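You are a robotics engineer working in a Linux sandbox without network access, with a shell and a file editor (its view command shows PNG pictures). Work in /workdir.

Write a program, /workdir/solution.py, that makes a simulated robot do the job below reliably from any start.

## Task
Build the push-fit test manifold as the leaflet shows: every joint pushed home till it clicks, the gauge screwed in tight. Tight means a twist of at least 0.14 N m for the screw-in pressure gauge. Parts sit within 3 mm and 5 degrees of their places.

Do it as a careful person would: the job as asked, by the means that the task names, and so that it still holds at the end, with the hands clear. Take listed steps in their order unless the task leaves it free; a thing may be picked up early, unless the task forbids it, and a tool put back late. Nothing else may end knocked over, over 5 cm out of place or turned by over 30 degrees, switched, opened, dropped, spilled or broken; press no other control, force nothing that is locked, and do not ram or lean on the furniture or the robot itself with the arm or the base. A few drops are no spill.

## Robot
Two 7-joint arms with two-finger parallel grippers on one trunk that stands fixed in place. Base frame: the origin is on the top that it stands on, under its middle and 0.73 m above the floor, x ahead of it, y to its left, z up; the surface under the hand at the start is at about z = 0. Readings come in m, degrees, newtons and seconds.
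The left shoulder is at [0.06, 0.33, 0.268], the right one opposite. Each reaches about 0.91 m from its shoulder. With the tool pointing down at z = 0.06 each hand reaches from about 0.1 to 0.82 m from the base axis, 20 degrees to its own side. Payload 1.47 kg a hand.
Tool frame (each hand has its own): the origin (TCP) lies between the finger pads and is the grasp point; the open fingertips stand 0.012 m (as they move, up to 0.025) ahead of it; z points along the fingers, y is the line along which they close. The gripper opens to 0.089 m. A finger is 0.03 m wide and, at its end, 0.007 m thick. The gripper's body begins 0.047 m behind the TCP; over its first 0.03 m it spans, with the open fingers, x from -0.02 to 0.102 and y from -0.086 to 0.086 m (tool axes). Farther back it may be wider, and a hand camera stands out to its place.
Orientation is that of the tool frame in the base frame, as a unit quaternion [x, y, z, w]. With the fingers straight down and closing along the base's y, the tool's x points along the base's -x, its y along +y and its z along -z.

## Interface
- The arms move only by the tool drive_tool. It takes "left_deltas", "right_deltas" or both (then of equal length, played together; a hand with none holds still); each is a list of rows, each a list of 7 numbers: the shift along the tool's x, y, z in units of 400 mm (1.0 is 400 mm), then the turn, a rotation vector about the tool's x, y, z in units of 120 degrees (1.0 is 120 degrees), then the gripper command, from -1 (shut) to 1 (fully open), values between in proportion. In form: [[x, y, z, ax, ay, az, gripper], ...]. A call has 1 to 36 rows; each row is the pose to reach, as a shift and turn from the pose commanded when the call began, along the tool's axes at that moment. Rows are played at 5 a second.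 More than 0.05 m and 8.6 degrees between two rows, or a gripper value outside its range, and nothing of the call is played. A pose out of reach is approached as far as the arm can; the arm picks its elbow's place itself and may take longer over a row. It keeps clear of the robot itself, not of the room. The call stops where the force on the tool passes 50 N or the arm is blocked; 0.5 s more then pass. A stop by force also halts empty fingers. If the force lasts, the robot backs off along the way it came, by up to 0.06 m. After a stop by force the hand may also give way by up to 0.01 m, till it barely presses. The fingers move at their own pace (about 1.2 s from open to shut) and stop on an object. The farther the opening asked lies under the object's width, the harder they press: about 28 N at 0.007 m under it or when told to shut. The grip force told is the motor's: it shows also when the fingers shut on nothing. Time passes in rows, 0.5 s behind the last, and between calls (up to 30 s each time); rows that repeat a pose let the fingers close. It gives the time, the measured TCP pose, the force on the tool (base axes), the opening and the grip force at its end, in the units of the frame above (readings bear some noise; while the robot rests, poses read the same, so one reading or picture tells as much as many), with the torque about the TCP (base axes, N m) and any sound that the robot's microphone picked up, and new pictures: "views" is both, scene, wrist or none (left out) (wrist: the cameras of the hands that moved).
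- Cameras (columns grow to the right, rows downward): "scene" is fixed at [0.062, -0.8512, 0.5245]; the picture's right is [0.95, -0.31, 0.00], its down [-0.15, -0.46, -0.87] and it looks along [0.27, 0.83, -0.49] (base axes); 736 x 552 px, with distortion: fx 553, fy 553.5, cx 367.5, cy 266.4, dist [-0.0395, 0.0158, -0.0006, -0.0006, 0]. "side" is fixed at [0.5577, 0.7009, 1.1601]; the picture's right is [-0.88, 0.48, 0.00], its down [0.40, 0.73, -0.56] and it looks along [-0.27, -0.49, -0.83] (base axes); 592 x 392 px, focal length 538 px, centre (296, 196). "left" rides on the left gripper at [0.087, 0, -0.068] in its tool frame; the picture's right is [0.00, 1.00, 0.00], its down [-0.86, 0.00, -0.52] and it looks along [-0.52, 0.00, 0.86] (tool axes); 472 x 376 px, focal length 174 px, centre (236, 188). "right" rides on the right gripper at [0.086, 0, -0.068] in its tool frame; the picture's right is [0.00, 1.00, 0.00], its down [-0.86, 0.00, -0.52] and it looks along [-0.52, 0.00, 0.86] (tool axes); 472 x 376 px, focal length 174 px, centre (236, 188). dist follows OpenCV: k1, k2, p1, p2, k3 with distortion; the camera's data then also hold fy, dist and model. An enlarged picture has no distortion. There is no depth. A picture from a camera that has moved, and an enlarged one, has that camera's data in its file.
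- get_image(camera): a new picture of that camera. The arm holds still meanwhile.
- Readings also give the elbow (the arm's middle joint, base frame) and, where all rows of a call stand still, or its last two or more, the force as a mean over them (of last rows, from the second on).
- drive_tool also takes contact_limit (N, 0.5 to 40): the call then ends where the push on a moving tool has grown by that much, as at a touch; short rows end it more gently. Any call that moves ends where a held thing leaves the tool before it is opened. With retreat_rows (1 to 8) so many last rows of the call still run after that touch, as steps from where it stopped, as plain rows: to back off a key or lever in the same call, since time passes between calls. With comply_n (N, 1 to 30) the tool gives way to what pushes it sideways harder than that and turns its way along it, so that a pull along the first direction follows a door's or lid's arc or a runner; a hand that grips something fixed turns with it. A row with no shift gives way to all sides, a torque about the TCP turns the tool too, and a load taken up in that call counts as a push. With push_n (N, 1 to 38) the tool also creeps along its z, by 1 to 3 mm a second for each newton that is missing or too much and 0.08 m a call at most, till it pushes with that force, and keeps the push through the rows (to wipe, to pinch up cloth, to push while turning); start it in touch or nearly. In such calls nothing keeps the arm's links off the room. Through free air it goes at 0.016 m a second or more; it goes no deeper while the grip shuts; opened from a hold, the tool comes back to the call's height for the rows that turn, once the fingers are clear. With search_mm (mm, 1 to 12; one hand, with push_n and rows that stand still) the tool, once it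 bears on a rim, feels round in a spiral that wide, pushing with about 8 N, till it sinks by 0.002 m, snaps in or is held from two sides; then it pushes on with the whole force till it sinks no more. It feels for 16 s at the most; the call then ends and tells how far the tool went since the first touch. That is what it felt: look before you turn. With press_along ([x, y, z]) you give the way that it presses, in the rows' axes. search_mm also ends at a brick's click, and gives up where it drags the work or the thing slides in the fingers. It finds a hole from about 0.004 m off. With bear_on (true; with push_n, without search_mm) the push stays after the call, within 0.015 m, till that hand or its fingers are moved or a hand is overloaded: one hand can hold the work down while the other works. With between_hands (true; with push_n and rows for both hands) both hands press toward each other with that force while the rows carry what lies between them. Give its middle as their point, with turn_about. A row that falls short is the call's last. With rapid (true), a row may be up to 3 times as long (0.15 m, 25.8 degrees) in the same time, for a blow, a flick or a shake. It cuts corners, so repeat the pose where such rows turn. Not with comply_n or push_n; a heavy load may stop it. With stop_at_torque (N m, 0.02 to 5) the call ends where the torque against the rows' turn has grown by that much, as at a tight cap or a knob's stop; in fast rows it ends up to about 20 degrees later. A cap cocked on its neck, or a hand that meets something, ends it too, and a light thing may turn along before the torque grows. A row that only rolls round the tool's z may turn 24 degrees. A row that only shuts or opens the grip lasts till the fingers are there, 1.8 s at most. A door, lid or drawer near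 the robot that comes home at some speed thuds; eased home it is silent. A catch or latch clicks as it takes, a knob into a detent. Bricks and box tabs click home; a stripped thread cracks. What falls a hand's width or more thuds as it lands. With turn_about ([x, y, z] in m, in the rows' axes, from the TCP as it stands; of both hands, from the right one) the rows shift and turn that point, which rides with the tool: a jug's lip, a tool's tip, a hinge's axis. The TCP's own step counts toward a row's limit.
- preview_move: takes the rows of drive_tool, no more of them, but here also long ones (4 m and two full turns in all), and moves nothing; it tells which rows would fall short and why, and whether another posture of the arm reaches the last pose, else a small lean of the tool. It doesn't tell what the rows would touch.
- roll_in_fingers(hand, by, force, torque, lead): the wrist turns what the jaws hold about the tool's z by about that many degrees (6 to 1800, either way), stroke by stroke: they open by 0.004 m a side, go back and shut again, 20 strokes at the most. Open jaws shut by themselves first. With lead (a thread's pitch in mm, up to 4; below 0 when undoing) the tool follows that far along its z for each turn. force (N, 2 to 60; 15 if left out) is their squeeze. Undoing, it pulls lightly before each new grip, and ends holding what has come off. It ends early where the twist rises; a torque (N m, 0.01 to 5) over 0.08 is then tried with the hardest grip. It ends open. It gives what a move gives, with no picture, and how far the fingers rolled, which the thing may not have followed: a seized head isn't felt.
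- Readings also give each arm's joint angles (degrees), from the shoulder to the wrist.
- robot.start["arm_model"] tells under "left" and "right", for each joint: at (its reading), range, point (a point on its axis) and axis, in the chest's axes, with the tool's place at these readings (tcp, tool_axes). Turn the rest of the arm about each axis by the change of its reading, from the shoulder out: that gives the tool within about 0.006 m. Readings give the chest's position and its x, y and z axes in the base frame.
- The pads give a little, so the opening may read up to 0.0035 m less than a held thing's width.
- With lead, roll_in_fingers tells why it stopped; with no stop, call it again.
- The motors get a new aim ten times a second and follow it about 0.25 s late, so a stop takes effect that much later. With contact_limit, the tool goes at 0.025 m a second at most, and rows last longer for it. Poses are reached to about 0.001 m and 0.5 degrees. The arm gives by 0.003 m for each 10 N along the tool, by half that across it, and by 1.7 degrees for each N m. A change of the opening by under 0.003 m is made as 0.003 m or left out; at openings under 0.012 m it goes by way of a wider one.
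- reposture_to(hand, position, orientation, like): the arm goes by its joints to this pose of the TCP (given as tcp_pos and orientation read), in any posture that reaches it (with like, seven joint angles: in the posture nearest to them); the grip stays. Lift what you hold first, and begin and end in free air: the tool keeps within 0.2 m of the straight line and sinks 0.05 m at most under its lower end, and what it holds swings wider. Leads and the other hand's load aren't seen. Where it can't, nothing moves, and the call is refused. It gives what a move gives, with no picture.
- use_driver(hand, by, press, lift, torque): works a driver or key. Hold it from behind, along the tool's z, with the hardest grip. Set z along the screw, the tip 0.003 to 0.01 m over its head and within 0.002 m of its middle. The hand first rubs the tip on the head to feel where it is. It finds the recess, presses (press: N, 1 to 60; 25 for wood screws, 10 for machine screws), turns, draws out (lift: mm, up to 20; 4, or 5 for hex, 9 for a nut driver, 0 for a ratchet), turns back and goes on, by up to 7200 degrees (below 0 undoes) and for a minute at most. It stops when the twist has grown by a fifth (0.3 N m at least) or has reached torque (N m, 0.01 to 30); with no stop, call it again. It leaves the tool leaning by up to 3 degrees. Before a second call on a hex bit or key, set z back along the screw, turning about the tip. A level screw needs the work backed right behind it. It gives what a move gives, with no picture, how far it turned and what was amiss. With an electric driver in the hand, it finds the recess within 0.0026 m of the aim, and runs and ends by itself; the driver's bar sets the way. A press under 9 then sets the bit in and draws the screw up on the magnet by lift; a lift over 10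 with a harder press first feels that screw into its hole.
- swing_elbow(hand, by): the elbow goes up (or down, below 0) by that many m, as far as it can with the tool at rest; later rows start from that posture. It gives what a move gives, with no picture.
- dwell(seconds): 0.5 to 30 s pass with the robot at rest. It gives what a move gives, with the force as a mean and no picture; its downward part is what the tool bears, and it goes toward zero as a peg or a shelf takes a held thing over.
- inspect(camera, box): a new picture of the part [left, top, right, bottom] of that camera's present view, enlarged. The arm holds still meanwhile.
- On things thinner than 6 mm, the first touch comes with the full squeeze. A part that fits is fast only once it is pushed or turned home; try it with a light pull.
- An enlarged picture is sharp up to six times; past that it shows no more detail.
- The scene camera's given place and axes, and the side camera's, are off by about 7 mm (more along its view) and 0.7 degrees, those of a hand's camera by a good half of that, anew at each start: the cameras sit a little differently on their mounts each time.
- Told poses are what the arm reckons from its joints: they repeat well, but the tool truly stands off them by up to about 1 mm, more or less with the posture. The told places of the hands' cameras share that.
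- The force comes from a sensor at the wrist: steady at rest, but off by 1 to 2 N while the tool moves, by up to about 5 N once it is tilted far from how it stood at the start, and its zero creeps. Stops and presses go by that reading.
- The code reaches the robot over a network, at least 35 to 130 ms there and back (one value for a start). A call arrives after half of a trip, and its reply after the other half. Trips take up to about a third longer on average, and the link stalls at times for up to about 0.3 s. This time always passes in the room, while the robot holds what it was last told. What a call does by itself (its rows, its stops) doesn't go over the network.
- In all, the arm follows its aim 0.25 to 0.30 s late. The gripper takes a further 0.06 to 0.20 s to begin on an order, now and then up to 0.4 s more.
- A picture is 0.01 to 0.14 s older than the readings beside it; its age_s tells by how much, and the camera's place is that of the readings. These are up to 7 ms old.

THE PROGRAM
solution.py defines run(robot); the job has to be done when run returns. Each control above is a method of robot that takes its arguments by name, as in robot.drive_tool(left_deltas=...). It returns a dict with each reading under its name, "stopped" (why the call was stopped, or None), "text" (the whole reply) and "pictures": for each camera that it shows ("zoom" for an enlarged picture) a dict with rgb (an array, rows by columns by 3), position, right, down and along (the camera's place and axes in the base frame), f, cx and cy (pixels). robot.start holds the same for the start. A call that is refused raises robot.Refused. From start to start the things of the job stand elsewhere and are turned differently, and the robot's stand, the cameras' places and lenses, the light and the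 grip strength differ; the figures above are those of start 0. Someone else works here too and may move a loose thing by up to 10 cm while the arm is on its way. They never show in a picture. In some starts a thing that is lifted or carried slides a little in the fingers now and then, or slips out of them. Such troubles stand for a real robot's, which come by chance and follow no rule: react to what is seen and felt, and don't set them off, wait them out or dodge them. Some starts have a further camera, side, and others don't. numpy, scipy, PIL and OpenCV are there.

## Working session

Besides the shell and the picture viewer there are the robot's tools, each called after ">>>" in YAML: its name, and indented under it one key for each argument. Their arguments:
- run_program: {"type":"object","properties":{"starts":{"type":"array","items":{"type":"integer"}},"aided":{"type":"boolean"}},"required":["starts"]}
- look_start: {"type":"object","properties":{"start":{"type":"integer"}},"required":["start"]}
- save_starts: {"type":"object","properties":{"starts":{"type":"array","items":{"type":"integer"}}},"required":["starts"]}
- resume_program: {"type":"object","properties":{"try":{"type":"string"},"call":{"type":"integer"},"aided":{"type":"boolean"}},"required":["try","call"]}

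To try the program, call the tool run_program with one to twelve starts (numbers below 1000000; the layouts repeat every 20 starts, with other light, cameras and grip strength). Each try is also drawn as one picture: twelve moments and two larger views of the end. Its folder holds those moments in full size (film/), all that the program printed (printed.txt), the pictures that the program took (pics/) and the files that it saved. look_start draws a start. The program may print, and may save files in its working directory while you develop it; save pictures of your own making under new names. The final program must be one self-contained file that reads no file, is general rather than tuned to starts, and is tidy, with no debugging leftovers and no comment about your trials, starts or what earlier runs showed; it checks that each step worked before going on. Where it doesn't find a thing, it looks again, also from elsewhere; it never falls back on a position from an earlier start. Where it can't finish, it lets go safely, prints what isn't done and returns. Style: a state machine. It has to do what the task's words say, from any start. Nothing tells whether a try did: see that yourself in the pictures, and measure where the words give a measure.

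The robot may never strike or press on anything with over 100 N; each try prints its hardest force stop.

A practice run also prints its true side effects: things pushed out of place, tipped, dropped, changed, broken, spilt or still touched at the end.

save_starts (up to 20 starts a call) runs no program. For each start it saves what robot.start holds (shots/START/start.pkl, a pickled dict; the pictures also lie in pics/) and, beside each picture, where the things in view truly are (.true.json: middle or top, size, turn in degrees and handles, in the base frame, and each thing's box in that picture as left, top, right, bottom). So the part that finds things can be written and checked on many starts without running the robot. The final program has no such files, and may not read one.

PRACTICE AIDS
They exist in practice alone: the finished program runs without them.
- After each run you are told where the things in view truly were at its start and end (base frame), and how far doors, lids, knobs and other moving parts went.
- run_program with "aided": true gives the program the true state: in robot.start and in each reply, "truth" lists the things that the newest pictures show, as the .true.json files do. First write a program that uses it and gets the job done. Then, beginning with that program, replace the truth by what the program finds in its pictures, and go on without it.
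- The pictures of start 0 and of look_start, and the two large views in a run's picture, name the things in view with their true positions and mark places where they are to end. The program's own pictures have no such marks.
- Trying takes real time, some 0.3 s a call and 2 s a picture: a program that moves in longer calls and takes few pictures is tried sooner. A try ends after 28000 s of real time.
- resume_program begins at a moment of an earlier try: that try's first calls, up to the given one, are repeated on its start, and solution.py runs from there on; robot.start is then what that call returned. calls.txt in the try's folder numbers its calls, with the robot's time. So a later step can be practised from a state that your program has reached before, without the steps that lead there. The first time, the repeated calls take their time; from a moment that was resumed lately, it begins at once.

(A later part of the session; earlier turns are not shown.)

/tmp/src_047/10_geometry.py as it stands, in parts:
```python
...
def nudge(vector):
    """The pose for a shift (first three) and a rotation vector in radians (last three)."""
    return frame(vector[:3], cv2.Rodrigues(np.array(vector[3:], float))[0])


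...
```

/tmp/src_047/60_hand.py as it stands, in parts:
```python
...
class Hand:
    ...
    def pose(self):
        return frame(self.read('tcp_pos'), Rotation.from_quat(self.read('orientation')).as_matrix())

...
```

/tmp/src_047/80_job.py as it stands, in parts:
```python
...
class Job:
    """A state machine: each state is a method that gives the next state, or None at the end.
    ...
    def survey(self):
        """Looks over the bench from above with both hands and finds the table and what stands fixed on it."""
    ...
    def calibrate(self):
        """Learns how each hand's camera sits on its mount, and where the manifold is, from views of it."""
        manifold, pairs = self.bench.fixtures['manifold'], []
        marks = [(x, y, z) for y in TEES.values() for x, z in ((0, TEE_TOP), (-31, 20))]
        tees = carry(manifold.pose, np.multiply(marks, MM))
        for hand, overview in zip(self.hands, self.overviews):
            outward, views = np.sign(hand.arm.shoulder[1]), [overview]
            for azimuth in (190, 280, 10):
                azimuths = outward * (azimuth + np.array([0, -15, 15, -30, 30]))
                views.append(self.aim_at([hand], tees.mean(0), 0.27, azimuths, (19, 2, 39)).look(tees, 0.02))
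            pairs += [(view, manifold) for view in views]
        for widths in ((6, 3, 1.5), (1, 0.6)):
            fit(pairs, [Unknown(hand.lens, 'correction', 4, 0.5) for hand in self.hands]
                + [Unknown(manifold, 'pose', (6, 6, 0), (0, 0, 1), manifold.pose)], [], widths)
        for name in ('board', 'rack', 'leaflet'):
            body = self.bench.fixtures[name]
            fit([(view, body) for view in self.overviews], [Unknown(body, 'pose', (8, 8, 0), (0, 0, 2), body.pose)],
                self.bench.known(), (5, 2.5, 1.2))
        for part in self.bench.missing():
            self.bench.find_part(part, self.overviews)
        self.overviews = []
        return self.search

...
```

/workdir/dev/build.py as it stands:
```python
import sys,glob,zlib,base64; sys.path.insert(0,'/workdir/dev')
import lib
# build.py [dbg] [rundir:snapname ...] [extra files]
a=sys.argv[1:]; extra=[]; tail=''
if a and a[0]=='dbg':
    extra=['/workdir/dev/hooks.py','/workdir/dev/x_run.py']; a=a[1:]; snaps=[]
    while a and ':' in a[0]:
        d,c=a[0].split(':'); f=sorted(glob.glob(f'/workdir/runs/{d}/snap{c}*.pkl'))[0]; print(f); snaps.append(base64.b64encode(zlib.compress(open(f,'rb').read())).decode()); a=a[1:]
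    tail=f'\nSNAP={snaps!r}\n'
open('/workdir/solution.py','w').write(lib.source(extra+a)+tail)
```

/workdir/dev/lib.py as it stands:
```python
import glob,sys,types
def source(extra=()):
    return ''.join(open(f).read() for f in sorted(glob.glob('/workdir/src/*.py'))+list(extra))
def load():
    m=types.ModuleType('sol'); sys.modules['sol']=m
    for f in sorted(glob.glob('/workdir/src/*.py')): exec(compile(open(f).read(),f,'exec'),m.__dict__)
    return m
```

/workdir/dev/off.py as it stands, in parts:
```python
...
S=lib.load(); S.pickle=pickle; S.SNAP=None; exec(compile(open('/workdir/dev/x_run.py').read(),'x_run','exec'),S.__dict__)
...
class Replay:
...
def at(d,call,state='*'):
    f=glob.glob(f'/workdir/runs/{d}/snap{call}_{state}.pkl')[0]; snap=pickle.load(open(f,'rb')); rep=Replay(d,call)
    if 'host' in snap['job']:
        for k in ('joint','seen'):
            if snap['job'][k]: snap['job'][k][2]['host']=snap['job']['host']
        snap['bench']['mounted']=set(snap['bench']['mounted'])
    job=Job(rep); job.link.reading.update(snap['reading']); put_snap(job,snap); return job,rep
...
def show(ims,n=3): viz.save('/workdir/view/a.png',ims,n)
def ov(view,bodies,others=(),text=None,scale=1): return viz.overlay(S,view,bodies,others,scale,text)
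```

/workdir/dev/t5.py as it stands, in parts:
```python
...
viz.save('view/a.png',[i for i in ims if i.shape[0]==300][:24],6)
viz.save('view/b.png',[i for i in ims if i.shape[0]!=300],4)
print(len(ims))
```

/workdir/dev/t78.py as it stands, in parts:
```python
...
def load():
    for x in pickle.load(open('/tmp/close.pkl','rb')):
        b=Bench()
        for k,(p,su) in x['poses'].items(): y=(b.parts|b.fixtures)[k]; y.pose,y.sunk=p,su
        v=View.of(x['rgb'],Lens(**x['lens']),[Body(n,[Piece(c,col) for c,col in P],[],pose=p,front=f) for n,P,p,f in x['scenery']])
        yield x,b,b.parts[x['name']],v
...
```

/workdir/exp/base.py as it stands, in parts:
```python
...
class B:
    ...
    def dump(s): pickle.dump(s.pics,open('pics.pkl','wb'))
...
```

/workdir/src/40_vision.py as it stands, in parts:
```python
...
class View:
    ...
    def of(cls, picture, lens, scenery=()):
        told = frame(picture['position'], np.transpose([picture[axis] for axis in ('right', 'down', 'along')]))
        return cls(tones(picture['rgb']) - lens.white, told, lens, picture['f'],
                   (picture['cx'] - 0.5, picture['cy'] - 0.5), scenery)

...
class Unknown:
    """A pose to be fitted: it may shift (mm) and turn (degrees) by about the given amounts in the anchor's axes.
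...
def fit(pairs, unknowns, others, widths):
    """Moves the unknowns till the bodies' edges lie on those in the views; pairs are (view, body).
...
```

```bash
cd /workdir && ls runs/050_start352 | head -20; cat > dev/t101.py <<'EOF'
import sys; sys.path.insert(0,'/workdir/dev')
from off import *
import off
d=sys.argv[1]
rep=Replay(d,0); job=Job(rep)
t=time.time()
job.survey()
print('survey',time.time()-t)
calls=[]
fit0=S.fit
class Stop(Exception): pass
def spy(pairs,unknowns,others,widths):
    if len(pairs)>=8:
        pickle.dump(dict(views=[(v.tone,v.told,v.focal,v.centre,v.swivel,[(b.name,b.pose) for b in v.scenery]) for v,_ in pairs]),open('/tmp/cal.pkl','wb'))
        calls.append(pairs); raise Stop()
    return fit0(pairs,unknowns,others,widths)
S.fit=spy
try: job.calibrate()
except Stop: pass
S.fit=fit0
pairs=calls[0]; manifold=pairs[0][1]; m0=manifold.pose.copy()
def rpt(tag,sup):
    print(tag,np.round(sup,2),*[ (np.round(h.lens.correction[:3,3]*1000,1),np.round(np.degrees(cv2.Rodrigues(h.lens.correction[:3,:3])[0].ravel()),2)) for h in job.hands],np.round(manifold.pose[:2,3],4),round(time.time()-t,1))
def go(widths):
    sup=fit(pairs,[Unknown(h.lens,'correction',4,0.5) for h in job.hands]+[Unknown(manifold,'pose',(6,6,0),(0,0,1),manifold.pose)],[],widths); rpt(str(widths),sup)
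go((6,3,1.5)); go((1,0.6))
show([ov(v,[manifold]) for v,_ in pairs[:4]],2)
for k in range(3):
    go((6,3,1.5)); go((1,0.6))
for h in job.hands: h.lens.correction=np.eye(4)
manifold.pose=m0
go((10,6,3,1.5)); go((3,1.5));go((1,0.6))
EOF
python dev/t101.py 050_start352; sed -n 1,140p src/60_hand.py
```

```text
calls.txt
film
film.png
fits
log.pkl
log.txt
pics
poses.pkl
printed.txt
snap0_survey.pkl
snap14_calibrate.pkl
snap38_search.pkl
solution.py
survey 16.037155389785767
(6, 3, 1.5) [0.35 0.39 0.64 0.53 0.71 0.6  0.69 0.54] (array([-5. ,  3.3,  9.7]), array([ 0.03,  0.76, -0.14])) (array([-2. ,  0.2, -0.2]), array([ 0.16,  0.48, -0.08])) [0.2154 0.1004] 19.3
(1, 0.6) [0.37 0.46 0.67 0.56 0.7  0.6  0.67 0.54] (array([-3. ,  1.3,  9.2]), array([-0.4 ,  0.37, -0.34])) (array([-2.2,  0.1, -0. ]), array([ 0.15,  0.52, -0.1 ])) [0.2154 0.1004] 19.7
(6, 3, 1.5) [0.62 0.51 0.65 0.55 0.71 0.59 0.68 0.53] (array([0.5, 0. , 9.6]), array([-0.66, -0.37, -0.51])) (array([-1.9,  0.2, -0.1]), array([ 0.15,  0.46, -0.06])) [0.2154 0.1004] 21.0
(1, 0.6) [0.62 0.51 0.64 0.58 0.7  0.59 0.67 0.53] (array([ 0.5, -0.3,  9.3]), array([-0.72, -0.37, -0.53])) (array([-2. , -0.1, -0. ]), array([ 0.12,  0.47, -0.05])) [0.2153 0.1004] 21.7
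(6, 3, 1.5) [0.63 0.51 0.65 0.55 0.71 0.59 0.69 0.54] (array([0.5, 0.1, 9.6]), array([-0.64, -0.39, -0.5 ])) (array([-1.9,  0.2, -0.1]), array([ 0.14,  0.45, -0.05])) [0.2154 0.1004] 22.5
(1, 0.6) [0.62 0.51 0.64 0.58 0.7  0.59 0.67 0.53] (array([ 0.5, -0.3,  9.3]), array([-0.72, -0.37, -0.53])) (array([-2. , -0.1, -0. ]), array([ 0.12,  0.47, -0.04])) [0.2153 0.1004] 22.9
(6, 3, 1.5) [0.62 0.51 0.65 0.55 0.71 0.59 0.69 0.54] (array([0.6, 0.1, 9.6]), array([-0.64, -0.39, -0.5 ])) (array([-1.9,  0.2, -0.1]), array([ 0.14,  0.45, -0.05])) [0.2154 0.1004] 23.7
(1, 0.6) [0.62 0.51 0.64 0.58 0.7  0.59 0.67 0.53] (array([ 0.5, -0.3,  9.3]), array([-0.72, -0.37, -0.53])) (array([-2. , -0.1, -0. ]), array([ 0.12,  0.47, -0.04])) [0.2153 0.1004] 24.1
(10, 6, 3, 1.5) [0.63 0.51 0.65 0.54 0.71 0.58 0.69 0.53] (array([0.6, 0.2, 9.7]), array([-0.62, -0.41, -0.49])) (array([-1.8,  0.1, -0.2]), array([ 0.13,  0.44, -0.03])) [0.2154 0.1004] 25.2
(3, 1.5) [0.63 0.51 0.65 0.55 0.71 0.58 0.69 0.53] (array([0.6, 0.1, 9.6]), array([-0.64, -0.39, -0.5 ])) (array([-1.9,  0.1, -0.2]), array([ 0.14,  0.45, -0.04])) [0.2154 0.1004] 25.6
(1, 0.6) [0.62 0.51 0.64 0.58 0.7  0.59 0.67 0.53] (array([ 0.5, -0.3,  9.3]), array([-0.72, -0.37, -0.53])) (array([-2. , -0.1, -0. ]), array([ 0.12,  0.47, -0.04])) [0.2153 0.1004] 25.9


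# ---------------------------------------------------------------------------
# The hands: commands, readings and pictures
# ---------------------------------------------------------------------------

RISE = 0.035        # the way out from a part leads up by this much, then back along the fingers


def way_out(poses, distance):
    return lifted(poses, min(distance, RISE)) @ shift(z=-max(distance - RISE, 0))


class Link:
    """Passes calls to the robot and keeps the newest readings."""

    def __init__(self, robot):
        self.robot, self.reading = robot, dict(robot.start)
        self.clicks = self.pops = 0     # a joint clicks as it goes home, and pops as it comes apart

    def call(self, control, **arguments):
        try:
            reply = getattr(self.robot, control)(**arguments)
        except self.robot.Refused as refusal:
            raise NoWay(f'{control} was refused: {refusal}') from refusal
        self.reading.update(reply)
        heard = [line for line in reply['text'].splitlines() if line.startswith('heard')]
        self.clicks += any('snap' in line or 'click' in line for line in heard)
        self.pops += any('pop' in line for line in heard)
        return reply


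def as_piece(solid, colour, spare=0):
    x, y, z = (solid.half + solid.bulge) / MM + spare
    if solid.bulge:
        return lathe(colour, (-z, 0.5 * x), (-0.5 * z, x), (0.5 * z, x), (z, 0.5 * x), sides=10, at=solid.pose)
    if solid.round:
        return lathe(colour, (-z, x), (z, x), sides=14, at=solid.pose)
    return block(colour, (-x, x), (-y, y), (-z, z), at=solid.pose)


def finger_solids(side, opening):
    """A finger's pad, the block behind it and the room that its links take, in the tool frame."""
    half, tip = opening / 2 / MM, fingertip(opening) / MM
    return [box((-15, 15), side * np.array([half, half + 7]), (tip - 39, tip)),
            box((-9, 9), side * np.array([half + 1, half + 14]), (tip - 50, tip - 9)),
            box((-16, 16), side * np.array([half + 2, 90]), (-70, tip - 35))]


class GripUnknown(Unknown):
    def __init__(self, hand, shifts, turns, anchor):
        super().__init__(hand, 'in_tool', shifts, turns, anchor)
        self.tool = hand.pose

    def put(self, amounts):
        super().put(amounts)
        self.owner.load.pose = self.tool @ self.owner.in_tool


class Hand:
    def __init__(self, link, side):
        self.link, self.side, self.other = link, side, None
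        self.arm, self.lens = Arm(link.reading, side), Lens()
        picture = link.reading['pictures'][side]
        self.focal, self.centre = picture['f'], np.array([picture['cx'], picture['cy']])
        self.picture_size = np.array(picture['rgb'].shape[1::-1])
        self.aim = self.pose                # the pose last commanded
        self.opening = FULL_OPENING         # the opening last commanded
        self.rest = None                    # the posture in which it waits, out of the other's way
        self.load = self.in_tool = None     # the held part and its pose in the tool frame
        self.span = 0.0                     # the held part's width between the pads
        self.entered = None                 # the move that it is in the middle of
        self.idle_force = np.zeros(3)       # what the force sensor reads in free air

    def read(self, name):
        return np.array(self.link.reading[f'{self.side}_{name}'])

    @property
    def pose(self):
        return frame(self.read('tcp_pos'), Rotation.from_quat(self.read('orientation')).as_matrix())

    @property
    def posture(self):
        return np.radians(self.read('joint angles'))

    @property
    def width(self):
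        return float(self.read('width'))

    @property
    def force(self):
        return self.read('contact_force') - self.idle_force

    def tare(self):
        self.idle_force = self.read('contact_force')

    def is_near(self, move):
        return (np.linalg.norm((self.pose - move.above)[:3, 3]) < 0.03
                and np.abs(self.posture - move.posture).max() < 0.6
                and np.linalg.norm(rotation_vector(inverse(self.pose) @ move.above)) < 22)

    def holds(self):
        return self.load is not None and self.width > self.span - 0.007

    def confirm_hold(self):
        if not self.holds():
            raise Setback(f'the {self.load.name} slipped out')

    def spheres(self):
        gripper = gripper_spheres(self.width)
        return gripper if self.load is None else np.vstack([gripper, load_spheres(self.load, self.in_tool)])

    def solids(self, posture=None, spare=SELF_GAP):
        """This arm as an obstacle for the other: its column and links, and as the last three its fingers."""
        posture = self.posture if posture is None else posture
        centres, radii = self.arm.spheres(posture)
        bulky = gripper_spheres(self.width)
        bulky = np.vstack([bulky[bulky[:, 3] > 0.02], [(0, y, -0.015 - 0.4 * abs(y), 0.043) for y in (-0.05, 0, 0.05)]])
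        centres, radii = np.vstack([centres, place_spheres(self.arm.tcp(posture), bulky)]), np.r_[radii, bulky[:, 3]]
        radii[:5] += spare      # the others are generous as they are
        return ((self.arm.berth if spare else self.arm.column)
                + [Solid(shift(*centre), np.zeros(3), False, radius) for centre, radius in zip(centres, radii)])

    def update(self):
        if self.load is not None:
            self.load.pose = self.pose @ self.in_tool

    def play(self, poses, **options):
        """Plays the poses as rows. Says whether they were played to the end."""
        back, grip = inverse(self.aim), float(np.clip(2 * self.opening / FULL_OPENING - 1, -1, 1))
        rows = [[*((back @ pose)[:3, 3] / 0.4).tolist(), *(rotation_vector(back @ pose) / 120).tolist(), grip]
                for pose in poses]
        reply = self.link.call('drive_tool', **{f'{self.side}_deltas': rows}, **options)
        whole = not reply['stopped'] and 'out of reach' not in reply['text']
        self.aim = poses[-1] if whole and 'push_n' not in options else self.pose
        self.update()
        return whole

    def move(self, goal, stride=0.04, rest=0, **options):
        """Goes straight to the goal, by the stride each row, and rests there for so many rows."""
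```

```bash
cd /workdir && cat > dev/t102.py <<'EOF'
import sys; sys.path.insert(0,'/workdir/dev')
from off import *
cv2.setNumThreads(1)
d=sys.argv[1]
job,rep=at(d,14,'calibrate') if False else (None,None)
rep=Replay(d,0); job=Job(rep); job.survey()
calls=[]; fit0=S.fit
class Stop(Exception): pass
def spy(pairs,unknowns,others,widths):
    if len(pairs)>=8: calls.append(pairs); raise Stop()
    return fit0(pairs,unknowns,others,widths)
S.fit=spy
try: job.calibrate()
except Stop: pass
S.fit=fit0
pairs=calls[0]; manifold=pairs[0][1]; m0=manifold.pose.copy()
def go(*sched):
    for widths in sched:
        sup=fit(pairs,[Unknown(h.lens,'correction',4,0.5) for h in job.hands]+[Unknown(manifold,'pose',(6,6,0),(0,0,1),manifold.pose)],[],widths)
    return sup
sup=go((10,6,3,1.5),(6,3,1.5),(3,1.5),(1,0.6)); ref=[h.lens.correction.copy() for h in job.hands]; print(d,np.round(sup,2),flush=True)
rng=np.random.default_rng(1)
for k in range(7):
    errs=[nudge([*(rng.normal(size=3)*(.004,.004,.009)),*np.radians(rng.normal(size=3)*.5)]) for h in job.hands]
    line=[]
    for sched in (((6,3,1.5),(1,.6)), ((6,3,1.5),(6,3,1.5),(6,3,1.5),(1,.6)), ((10,6,3),(6,3,1.5),(3,1.5),(1,.6))):
        for h,r,e in zip(job.hands,ref,errs): h.lens.correction=r@e
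        manifold.pose=m0.copy(); sup=go(*sched)
        line.append((np.round([np.linalg.norm((h.lens.correction-r)[:3,3])*1000 for h,r in zip(job.hands,ref)],1).tolist(),round(min(sup),2)))
    print(d,[round(np.linalg.norm(e[:3,3])*1000) for e in errs],line,flush=True)
EOF
(timeout 100 python dev/t102.py 050_start352 > /tmp/a.txt 2>&1 &) ; timeout 100 python dev/t102.py 048_start333 > /tmp/b.txt 2>&1; cat /tmp/a.txt /tmp/b.txt; grep -n "gauge fitting" -A8 src/20_shapes.py | head -40; grep -n "manifold" -B2 -A12 src/20_shapes.py | head -70
```

```text
050_start352 [0.62 0.51 0.64 0.58 0.7  0.59 0.67 0.53]
050_start352 [5, 5] [([0.0, 0.0], 0.51), ([0.0, 0.0], 0.51), ([0.0, 0.0], 0.51)]
050_start352 [5, 3] [([0.0, 0.0], 0.51), ([0.0, 0.0], 0.51), ([0.0, 0.0], 0.51)]
050_start352 [13, 10] [([0.7, 0.5], 0.56), ([0.0, 0.0], 0.51), ([0.0, 0.0], 0.51)]
050_start352 [7, 4] [([0.0, 0.0], 0.51), ([0.0, 0.0], 0.51), ([0.0, 0.0], 0.51)]
050_start352 [5, 10] [([0.0, 0.0], 0.51), ([0.0, 0.0], 0.51), ([0.0, 0.0], 0.51)]
050_start352 [9, 15] [([0.0, 0.0], 0.51), ([0.0, 0.0], 0.51), ([0.0, 0.0], 0.51)]
050_start352 [5, 7] [([0.0, 0.0], 0.51), ([0.0, 0.0], 0.51), ([0.0, 0.0], 0.51)]
048_start333 [0.65 0.64 0.72 0.65 0.73 0.62 0.71 0.63]
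048_start333 [5, 5] [([0.0, 0.0], 0.62), ([0.0, 0.0], 0.62), ([0.0, 0.0], 0.62)]
048_start333 [5, 3] [([0.0, 0.0], 0.62), ([0.0, 0.0], 0.62), ([0.0, 0.0], 0.62)]
048_start333 [13, 10] [([0.0, 0.0], 0.62), ([0.0, 0.0], 0.62), ([0.0, 0.0], 0.62)]
048_start333 [7, 4] [([0.0, 0.0], 0.62), ([0.0, 0.0], 0.62), ([0.0, 0.0], 0.62)]
048_start333 [5, 10] [([0.0, 0.0], 0.62), ([0.0, 0.0], 0.62), ([0.0, 0.0], 0.62)]
048_start333 [9, 15] [([0.0, 0.0], 0.62), ([0.0, 0.0], 0.62), ([0.0, 0.0], 0.62)]
048_start333 [5, 7] [([0.0, 0.0], 0.62), ([0.0, 0.0], 0.62), ([0.0, 0.0], 0.62)]
112:        Body('gauge fitting',
113-             socket_pieces() + [lathe('white', (18, 11.7), (27, 11.7)),
114-                                hexagon('white', 27, 41, 13.6),
115-                                lathe('brass', (41.05, 8)), lathe('hidden', (41.1, 6.6))],
116-             [cylinder(13.5, 0, 41)], 41 * MM, 13.4 * MM, (nut, (27, 41, 12.9, 0))),
117-        Body('gauge',
118-             [lathe('brass', (0, 6.5), (12, 6.5)), lathe('brass', (12, 8), (20, 8)),
119-              lathe('black', (20, 22.6), (22, 24.6), (38, 24.6)), lathe('chrome', (38, 25), (42, 25), (43, 24)),
120-              lathe('white', (43.05, 22))],
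141-
142-
143:TEES = {'green': -95, 'red': 0, 'blue': 95}     # mm along the manifold's y; its dots lie toward -x
144-TEE_TOP = 72
145-BOARD_TOP = 5
146-PEGS = ((-45, 80), (-45, 0), (45, 80), (0, -80))
147-CUP = (45, 0)
148-RACK_HOLES = ((-40, -30), (-40, 30), (40, -30), (40, 30))
149-RACK_TOP, RACK_FLOOR = 22, 5
150-
151-
152-def make_fixtures():
153-    header = spot(0, 0, 36) @ turn('x', -90)
154-    pieces = [block('white', (-44, 44), (-184, 184), (0, 20), layer=0),
155-              lathe('copper', (-178, 7.5), (160, 7.5), at=header, layer=1),
--
161-        pieces += socket_pieces(spot(0, y, TEE_TOP) @ turn('x', 180), colour)
162-        solids.append(cylinder(13.5, 20, TEE_TOP, spot(0, y)))
163:    manifold = Body('manifold', pieces, solids)
164-
165-    board = Body('board',
166-                 [block('wood', (-75, 75), (-110, 110), (0, BOARD_TOP), layer=0),
167-                  lathe('wood', (5, 13.5), (14, 13.5), at=spot(*CUP)), lathe('bore', (14.05, 7), at=spot(*CUP))],
168-                 [box((-75, 75), (-110, 110), (-20, BOARD_TOP)), cylinder(13.5, 0, 15, spot(*CUP))]
169-                 + [cylinder(6.5, 0, 16, spot(*peg)) for peg in PEGS])
170-
171-    rack_box = (-70, 70), (-60, 60), (0, RACK_TOP)
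172-    holes = [lathe('bore', (RACK_TOP, 8.3), at=spot(*hole), layer=1) for hole in RACK_HOLES]
173-    rack = Body('rack', [block('wood', *rack_box, layer=0)] + holes, [box(*rack_box)])
174-
175-    sheet = turn('y', 27)
--
178-                   [box((-2, 60), (-213, 213), (0, 302), sheet), box((60, 200), (-213, 213), (0, 110)),
179-                    box((110, 200), (-213, 213), (0, 270))])
180:    return {body.name: body for body in (manifold, board, rack, leaflet)}
```

```bash
cd /workdir && cat > dev/t103.py <<'EOF'
import json,glob,numpy as np,cv2
fs=sorted(glob.glob('runs/049_start343/pics/*_zoom.json'),key=lambda f:int(f.split('/')[-1].split('_')[0]))
P=np.array([0.185,-0.122,0.032]); out=[]
for f in fs[len(fs)//3:]:
    c=json.load(open(f))
    if not out: keys=list(c)
    try:
        d=P-np.array(c['position']); z=d@c['along']; u=c['cx']+c['f']*(d@c['right'])/z; v=c['cy']+c['f']*(d@c['down'])/z
    except KeyError: print(c); break
    im=cv2.imread(f[:-4]+'png')
    if im is None: continue
    r=int(0.06*c['f']/max(z,1e-3))
    if z>0 and r<u<im.shape[1]-r and r<v<im.shape[0]-r:
        t=cv2.resize(im[int(v)-r:int(v)+r,int(u)-r:int(u)+r],(300,300)); cv2.putText(t,f.split('/')[-1][:4],(3,16),0,.55,(0,0,255),2); out.append(t)
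print(len(out))
out=out[len(out)//2:][:12]; out+= [np.zeros((300,300,3),np.uint8)]*(12-len(out))
cv2.imwrite('view/b.png',np.vstack([np.hstack(out[i:i+4]) for i in (0,4,8)]))
EOF
python dev/t103.py
```

```text
0
```

View /workdir/view/b.png

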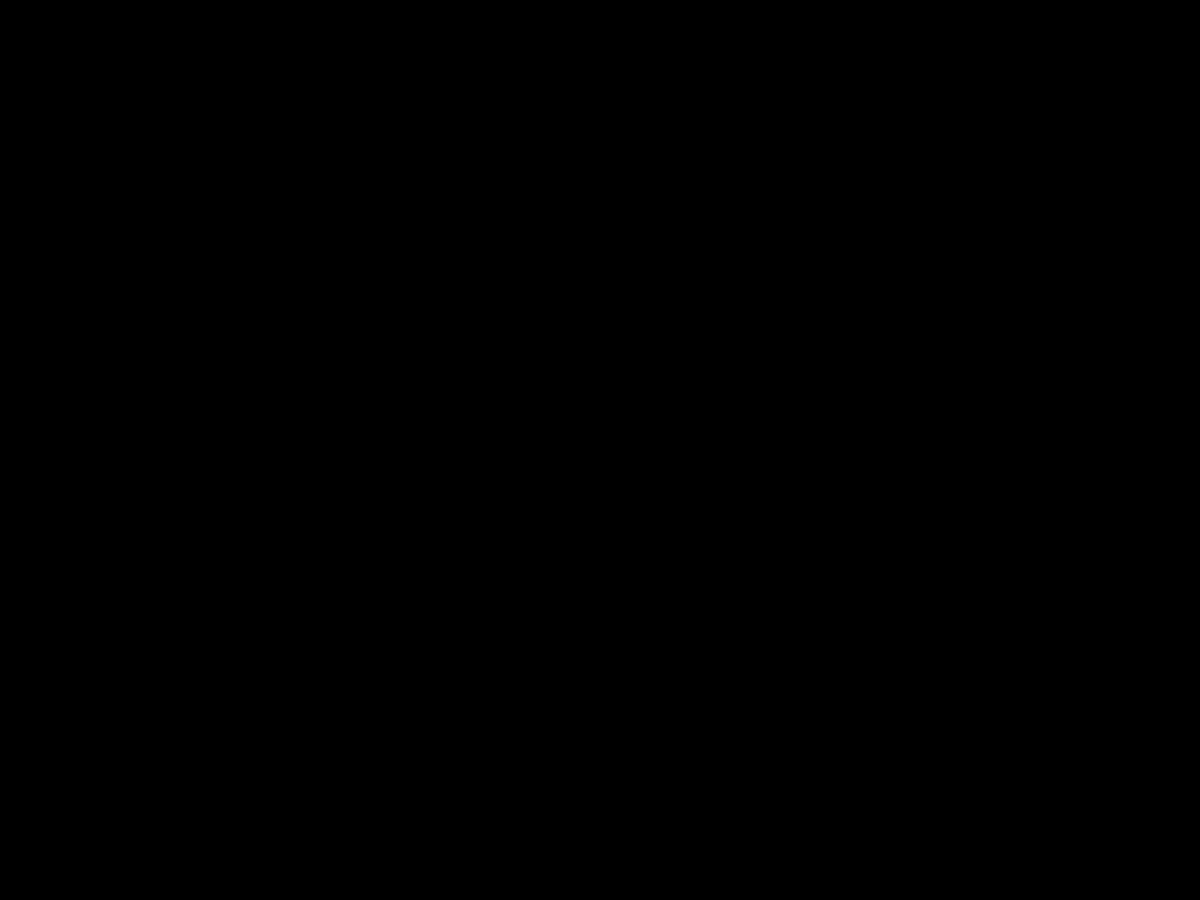

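```bash
cd /workdir && sed -i 's/for widths in ((6, 3, 1.5), (1, 0.6)):/for widths in ((10, 6, 3, 1.5), (6, 3, 1.5), (3, 1.5), (1, 0.6)):/' src/80_job.py && grep -n "10, 6, 3" src/80_job.py; ls runs/049_start343/pics | wc -l; ls runs/049_start343/pics | sort -n | tail -4; cat $(ls runs/049_start343/pics/*_zoom.json | tail -1); grep -n "def socket_pieces" -A10 src/20_shapes.py; sed -n 153,163p src/20_shapes.py
```

```text
137:        for widths in ((10, 6, 3, 1.5), (6, 3, 1.5), (3, 1.5), (1, 0.6)):
606
1319_zoom.json
1319_zoom.png
1325_zoom.json
1325_zoom.png
{"position": [0.5013, 0.1596, 0.2841], "right": [0.0013, -1.0, -0.0005], "down": [-0.9988, -0.0014, -0.0499], "along": [0.0499, 0.0005, -0.9988], "f": 396.8, "cx": 237.1, "cy": 305.4, "age_s": 0.045}90:def socket_pieces(at=np.eye(4), collet='grey'):
91-    """The collet and ribbed nut of a push-fit socket whose mouth is at z = 0, facing down."""
92-    return [lathe('black', (-0.05, 7.9), at=at),
93-            lathe(collet, (0, 11), (3, 11), at=at),
94-            lathe('white', (3, 12.3), (4.2, 13.4), (16, 13.4), (18, 11.7), at=at)]
95-
96-
97-def make_pipe(colour, length, tape):
98-    pieces = [lathe('copper', (0, 7.5), (tape[0], 7.5)),
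99-              lathe(colour, (tape[0], 7.6), (tape[1], 7.6)),
100-              lathe('copper', (tape[1], 7.5), (length, 7.5)),
    header = spot(0, 0, 36) @ turn('x', -90)
    pieces = [block('white', (-44, 44), (-184, 184), (0, 20), layer=0),
              lathe('copper', (-178, 7.5), (160, 7.5), at=header, layer=1),
              lathe('brass', (160, 10), (178, 10), at=header), lathe('brass', (178, 4), (198, 4), at=header)]
    solids = [box((-44, 44), (-184, 184), (0, 20)), cylinder(14, -180, 185, header), cylinder(5, 185, 210, header)]
    for colour, y in TEES.items():
        pieces += [lathe(colour, (20, 7), at=spot(-31, y), layer=1),
                   lathe('white', (y - 33, 13), (y + 33, 13), at=header, layer=1.5)]
        pieces += socket_pieces(spot(0, y, TEE_TOP) @ turn('x', 180), colour)
        solids.append(cylinder(13.5, 20, TEE_TOP, spot(0, y)))
    manifold = Body('manifold', pieces, solids)
```

```bash
cd /workdir && cat > dev/t103.py <<'EOF'
import json,glob,numpy as np,cv2
fs=sorted(glob.glob('runs/049_start343/pics/*_zoom.json'),key=lambda f:int(f.split('/')[-1].split('_')[0]))
P=np.array([0.185,-0.122,0.032]); out=[]
for f in fs:
    if int(f.split('/')[-1].split('_')[0])<450: continue
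    c=json.load(open(f))
    d=P-np.array(c['position']); z=d@np.array(c['along']); u=c['cx']+c['f']*(d@np.array(c['right']))/z; v=c['cy']+c['f']*(d@np.array(c['down']))/z
    im=cv2.imread(f[:-4]+'png')
    r=int(0.05*c['f']/max(z,1e-3))
    if z>0 and 10<u<im.shape[1]-10 and 10<v<im.shape[0]-10:
        t=cv2.resize(cv2.getRectSubPix(im,(2*r,2*r),(u,v)),(240,240)); cv2.putText(t,f.split('/')[-1][:4],(3,16),0,.55,(0,0,255),2); out.append(t)
print(len(out))
out=out[:15]; out+= [np.zeros((240,240,3),np.uint8)]*(15-len(out))
cv2.imwrite('view/b.png',np.vstack([np.hstack(out[i:i+5]) for i in (0,5,10)]))
EOF
python dev/t103.py; ls runs/049_start343/pics | sort -n | awk 'NR%40==1' | tr '\n' ' '
```

```text
12
000_left.json 046_zoom.json 139_zoom.json 226_zoom.json 302_zoom.json 404_zoom.json 511_zoom.json 589_zoom.json 663_zoom.json 774_zoom.json 861_zoom.json 960_zoom.json 1050_zoom.json 1125_zoom.json 1221_zoom.json 1314_zoom.json 
```

View /workdir/view/b.png

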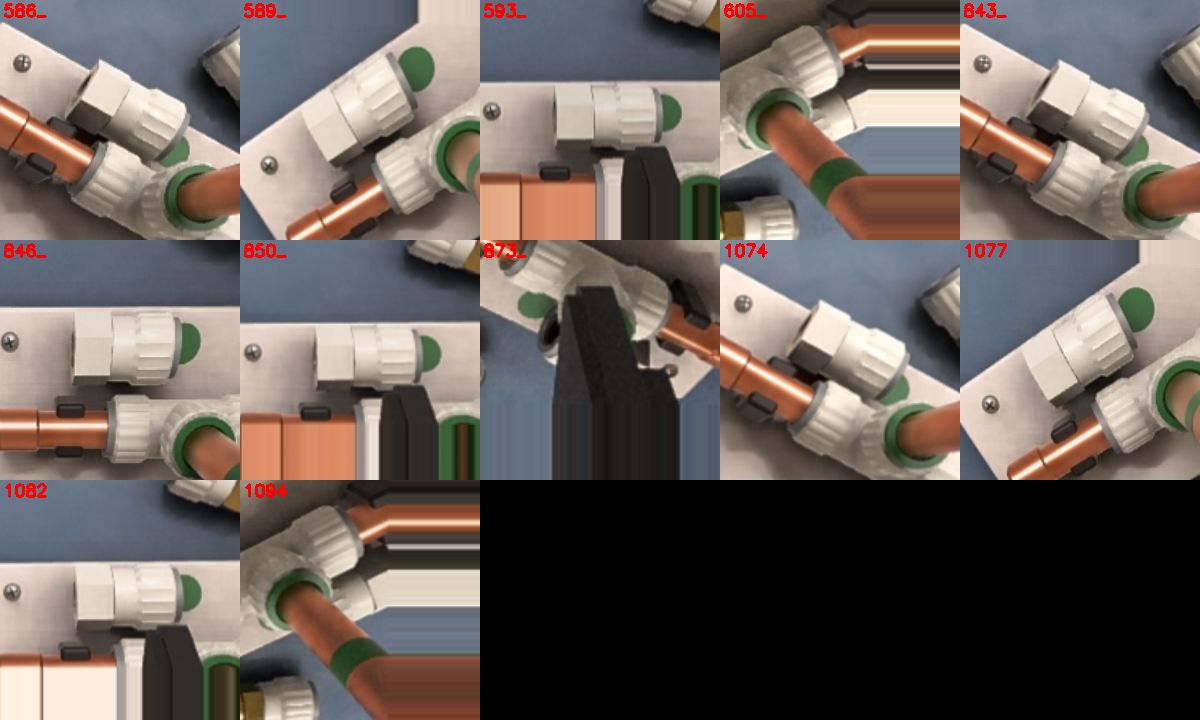

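```bash
cd /workdir && python dev/build.py && diff /tmp/final_047.py solution.py; cp solution.py /tmp/final_051.py; md5sum solution.py
```

```text
2109c2109
<         for widths in ((6, 3, 1.5), (1, 0.6)):
---
>         for widths in ((10, 6, 3, 1.5), (6, 3, 1.5), (3, 1.5), (1, 0.6)):
e24f16da04f308ed872d03801b812a7a  solution.py
```

>>> run_program:
  starts: [342,344,348,359,363,372]
  aided: false

```text
start 342: the program ran to its end; ended at 863 s after 462 calls; force stops 0; side effects: none; picture: runs/051_start342/film.png
truly, at the start (base frame, m): red-taped copper pipe middle [0.345, 0.335, 0.07], turned -90.0 degrees; blue-taped copper pipe middle [0.345, 0.275, 0.043], turned -90.0 degrees; green-taped copper pipe middle [0.265, 0.335, 0.055], turned -90.0 degrees; push-fit gauge fitting middle [0.353, -0.096, 0.013], turned 163.0 degrees; screw-in pressure gauge middle [0.369, -0.359, 0.027], turned 166.0 degrees; push-fit relief valve middle [0.425, -0.417, 0.012], turned 54.0 degrees; push-fit shut-off valve middle [0.376, 0.026, 0.011], turned -177.0 degrees; yellow-taped copper pipe middle [0.183, 0.168, 0.008], turned 142.0 degrees; push-fit stop end middle [0.174, -0.248, 0.016], turned -56.0 degrees; leaflet middle [0.57, 0.015, 0.133], turned -89.0 degrees
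truly, at the end (base frame, m): red-taped copper pipe middle [0.265, 0.0, 0.117], turned -139.0 degrees; blue-taped copper pipe middle [0.265, 0.095, 0.09], turned -65.0 degrees; green-taped copper pipe middle [0.265, -0.095, 0.102], turned -12.0 degrees; push-fit gauge fitting middle [0.265, 0.0, 0.183], turned 60.0 degrees; screw-in pressure gauge middle [0.265, 0.0, 0.214], turned -157.0 degrees; push-fit relief valve middle [0.265, -0.095, 0.167], turned -158.0 degrees; push-fit shut-off valve middle [0.26, 0.095, 0.144], turned -90.0 degrees; yellow-taped copper pipe middle [0.266, 0.095, 0.191], turned -30.0 degrees; push-fit stop end middle [0.266, 0.095, 0.217], turned -89.0 degrees
carry: the right arm was stopped on its way: stopped (right hand): the held thing left the tool; the commanded pose is now the measured one
grip: the lift was stopped
The manifold is built.

start 344: the program ran to its end; ended at 886 s after 469 calls; force stops 0; side effects: none; picture: runs/051_start344/film.png
truly, at the start (base frame, m): red-taped copper pipe middle [0.295, 0.335, 0.07], turned -90.0 degrees; blue-taped copper pipe middle [0.295, 0.275, 0.043], turned -90.0 degrees; green-taped copper pipe middle [0.215, 0.335, 0.055], turned -90.0 degrees; push-fit gauge fitting middle [0.2, -0.415, 0.018], turned 69.0 degrees; screw-in pressure gauge middle [0.38, -0.278, 0.022], turned -77.0 degrees; push-fit relief valve middle [0.4, -0.385, 0.012], turned -72.0 degrees; push-fit shut-off valve middle [0.3, 0.111, 0.011], turned 35.0 degrees; yellow-taped copper pipe middle [0.445, 0.281, 0.008], turned -149.0 degrees; push-fit stop end middle [0.124, -0.07, 0.016], turned 111.0 degrees; leaflet middle [0.518, 0.003, 0.133], turned -90.0 degrees
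truly, at the end (base frame, m): red-taped copper pipe middle [0.215, 0.0, 0.117], turned -91.0 degrees; blue-taped copper pipe middle [0.215, 0.095, 0.09], turned -45.0 degrees; green-taped copper pipe middle [0.215, -0.095, 0.102], turned -3.0 degrees; push-fit gauge fitting middle [0.215, 0.0, 0.183], turned 7.0 degrees; screw-in pressure gauge middle [0.215, 0.0, 0.214], turned -9.0 degrees; push-fit relief valve middle [0.215, -0.095, 0.167], turned 21.0 degrees; push-fit shut-off valve middle [0.21, 0.095, 0.144], turned -90.0 degrees; yellow-taped copper pipe middle [0.215, 0.095, 0.191], turned -26.0 degrees; push-fit stop end middle [0.215, 0.095, 0.216], turned -176.0 degrees
carry: no way to get a hand there
carry: no way to get a hand there
grip: the lift was stopped
The manifold is built.

start 348: the program ran to its end; ended at 823 s after 449 calls; force stops 0; side effects: none; picture: runs/051_start348/film.png
truly, at the start (base frame, m): red-taped copper pipe middle [0.345, 0.385, 0.07], turned -90.0 degrees; blue-taped copper pipe middle [0.345, 0.325, 0.043], turned -90.0 degrees; green-taped copper pipe middle [0.265, 0.385, 0.055], turned -90.0 degrees; push-fit gauge fitting middle [0.156, -0.04, 0.013], turned 113.0 degrees; screw-in pressure gauge middle [0.3, -0.264, 0.027], turned -30.0 degrees; push-fit relief valve middle [0.185, -0.248, 0.012], turned -18.0 degrees; push-fit shut-off valve middle [0.171, 0.049, 0.011], turned 140.0 degrees; yellow-taped copper pipe middle [0.384, 0.149, 0.008], turned -177.0 degrees; push-fit stop end middle [0.438, -0.185, 0.016], turned -174.0 degrees; leaflet middle [0.573, 0.047, 0.133], turned -88.0 degrees
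truly, at the end (base frame, m): red-taped copper pipe middle [0.265, 0.05, 0.117], turned -43.0 degrees; blue-taped copper pipe middle [0.265, 0.145, 0.09], turned -48.0 degrees; green-taped copper pipe middle [0.265, -0.045, 0.102], turned -32.0 degrees; push-fit gauge fitting middle [0.265, 0.05, 0.183], turned -47.0 degrees; screw-in pressure gauge middle [0.265, 0.05, 0.214], turned 48.0 degrees; push-fit relief valve middle [0.265, -0.045, 0.166], turned 67.0 degrees; push-fit shut-off valve middle [0.26, 0.145, 0.144], turned -89.0 degrees; yellow-taped copper pipe middle [0.265, 0.145, 0.191], turned 60.0 degrees; push-fit stop end middle [0.482, 0.46, 0.013], turned -2.0 degrees
carry: no way to get a hand there
carry: no way to get a hand there
set_down: no way to get a hand there
carry: no way to get a hand there
carry: no way to get a hand there
set_down: no way to get a hand there
carry: no way to get a hand there
carry: no way to get a hand there
set_down: no way to get a hand there
carry: no way to get a hand there
carry: no way to get a hand there
set_down: no way to get a hand there
carry: no way to get a hand there
Not done: stop end

start 359: the program ran to its end; ended at 784 s after 430 calls; force stops 0; side effects: none; picture: runs/051_start359/film.png
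truly, at the start (base frame, m): red-taped copper pipe middle [0.395, 0.385, 0.07], turned -90.0 degrees; blue-taped copper pipe middle [0.395, 0.325, 0.043], turned -90.0 degrees; green-taped copper pipe middle [0.315, 0.385, 0.055], turned -90.0 degrees; push-fit gauge fitting middle [0.514, -0.206, 0.013], turned 100.0 degrees; screw-in pressure gauge middle [0.131, 0.04, 0.022], turned -74.0 degrees; push-fit relief valve middle [0.557, -0.127, 0.012], turned -67.0 degrees; push-fit shut-off valve middle [0.336, -0.181, 0.016], turned 163.0 degrees; yellow-taped copper pipe middle [0.377, 0.124, 0.008], turned -115.0 degrees; push-fit stop end middle [0.365, -0.257, 0.021], turned 0.0 degrees; leaflet middle [0.587, 0.168, 0.133], turned -83.0 degrees
truly, at the end (base frame, m): red-taped copper pipe middle [0.315, 0.05, 0.117], turned -80.0 degrees; blue-taped copper pipe middle [0.315, 0.145, 0.09], turned -135.0 degrees; green-taped copper pipe middle [0.315, -0.045, 0.102], turned -39.0 degrees; push-fit gauge fitting middle [0.315, 0.05, 0.183], turned -29.0 degrees; screw-in pressure gauge middle [0.315, 0.05, 0.214], turned -69.0 degrees; push-fit relief valve middle [0.315, -0.045, 0.167], turned -22.0 degrees; push-fit shut-off valve middle [0.31, 0.145, 0.144], turned -90.0 degrees; yellow-taped copper pipe middle [0.315, 0.145, 0.191], turned 119.0 degrees; push-fit stop end middle [0.316, 0.145, 0.216], turned 100.0 degrees
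The manifold is built.

start 363: the program ran to its end; ended at 904 s after 486 calls; force stops 0; side effects: none; picture: runs/051_start363/film.png
truly, at the start (base frame, m): red-taped copper pipe middle [0.295, 0.335, 0.07], turned -90.0 degrees; blue-taped copper pipe middle [0.295, 0.275, 0.043], turned -90.0 degrees; green-taped copper pipe middle [0.215, 0.335, 0.055], turned -90.0 degrees; push-fit gauge fitting middle [0.159, -0.278, 0.013], turned 168.0 degrees; screw-in pressure gauge middle [0.348, -0.11, 0.022], turned 70.0 degrees; push-fit relief valve middle [0.138, -0.065, 0.012], turned 152.0 degrees; push-fit shut-off valve middle [0.207, -0.378, 0.016], turned -113.0 degrees; yellow-taped copper pipe middle [0.209, 0.415, 0.008], turned -63.0 degrees; push-fit stop end middle [0.277, -0.108, 0.016], turned 163.0 degrees; leaflet middle [0.524, 0.0, 0.133], turned -90.0 degrees
truly, at the end (base frame, m): red-taped copper pipe middle [0.215, 0.0, 0.117], turned -32.0 degrees; blue-taped copper pipe middle [0.215, 0.095, 0.09], turned -45.0 degrees; green-taped copper pipe middle [0.215, -0.095, 0.102], turned -22.0 degrees; push-fit gauge fitting middle [0.215, 0.0, 0.183], turned 29.0 degrees; screw-in pressure gauge middle [0.215, 0.0, 0.214], turned 48.0 degrees; push-fit relief valve middle [0.215, -0.095, 0.166], turned -67.0 degrees; push-fit shut-off valve middle [0.21, 0.095, 0.144], turned -90.0 degrees; yellow-taped copper pipe middle [0.215, 0.094, 0.191], turned 15.0 degrees; push-fit stop end middle [0.215, 0.094, 0.216], turned 115.0 degrees
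The manifold is built.

start 372: the program ran to its end; ended at 1116 s after 586 calls; force stops 0; side effects: none; picture: runs/051_start372/film.png
truly, at the start (base frame, m): red-taped copper pipe middle [0.295, 0.435, 0.07], turned -90.0 degrees; blue-taped copper pipe middle [0.295, 0.375, 0.043], turned -90.0 degrees; green-taped copper pipe middle [0.215, 0.435, 0.055], turned -90.0 degrees; push-fit gauge fitting middle [0.156, -0.094, 0.013], turned -92.0 degrees; screw-in pressure gauge middle [0.036, -0.186, 0.022], turned -167.0 degrees; push-fit relief valve middle [0.331, -0.297, 0.018], turned 131.0 degrees; push-fit shut-off valve middle [0.214, -0.195, 0.019], turned 114.0 degrees; yellow-taped copper pipe middle [0.275, 0.166, 0.008], turned -13.0 degrees; push-fit stop end middle [0.192, -0.269, 0.021], turned 43.0 degrees; leaflet middle [0.524, 0.1, 0.133], turned -90.0 degrees
truly, at the end (base frame, m): red-taped copper pipe middle [0.215, 0.1, 0.117], turned -45.0 degrees; blue-taped copper pipe middle [0.215, 0.195, 0.09], turned -5.0 degrees; green-taped copper pipe middle [0.215, 0.005, 0.102], turned -63.0 degrees; push-fit gauge fitting middle [0.215, 0.1, 0.183], turned 50.0 degrees; screw-in pressure gauge middle [0.215, 0.1, 0.214], turned 138.0 degrees; push-fit relief valve middle [0.215, 0.005, 0.166], turned -74.0 degrees; push-fit shut-off valve middle [0.21, 0.195, 0.144], turned -90.0 degrees; yellow-taped copper pipe middle [0.215, 0.195, 0.191], turned -15.0 degrees; push-fit stop end middle [0.215, 0.195, 0.217], turned -13.0 degrees
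carry: the left arm was stopped on its way: stopped (left hand): the held thing left the tool; the commanded pose is now the measured one
carry: the right arm was stopped on its way: stopped (right hand): the held thing left the tool; the commanded pose is now the measured one
The manifold is built.
```

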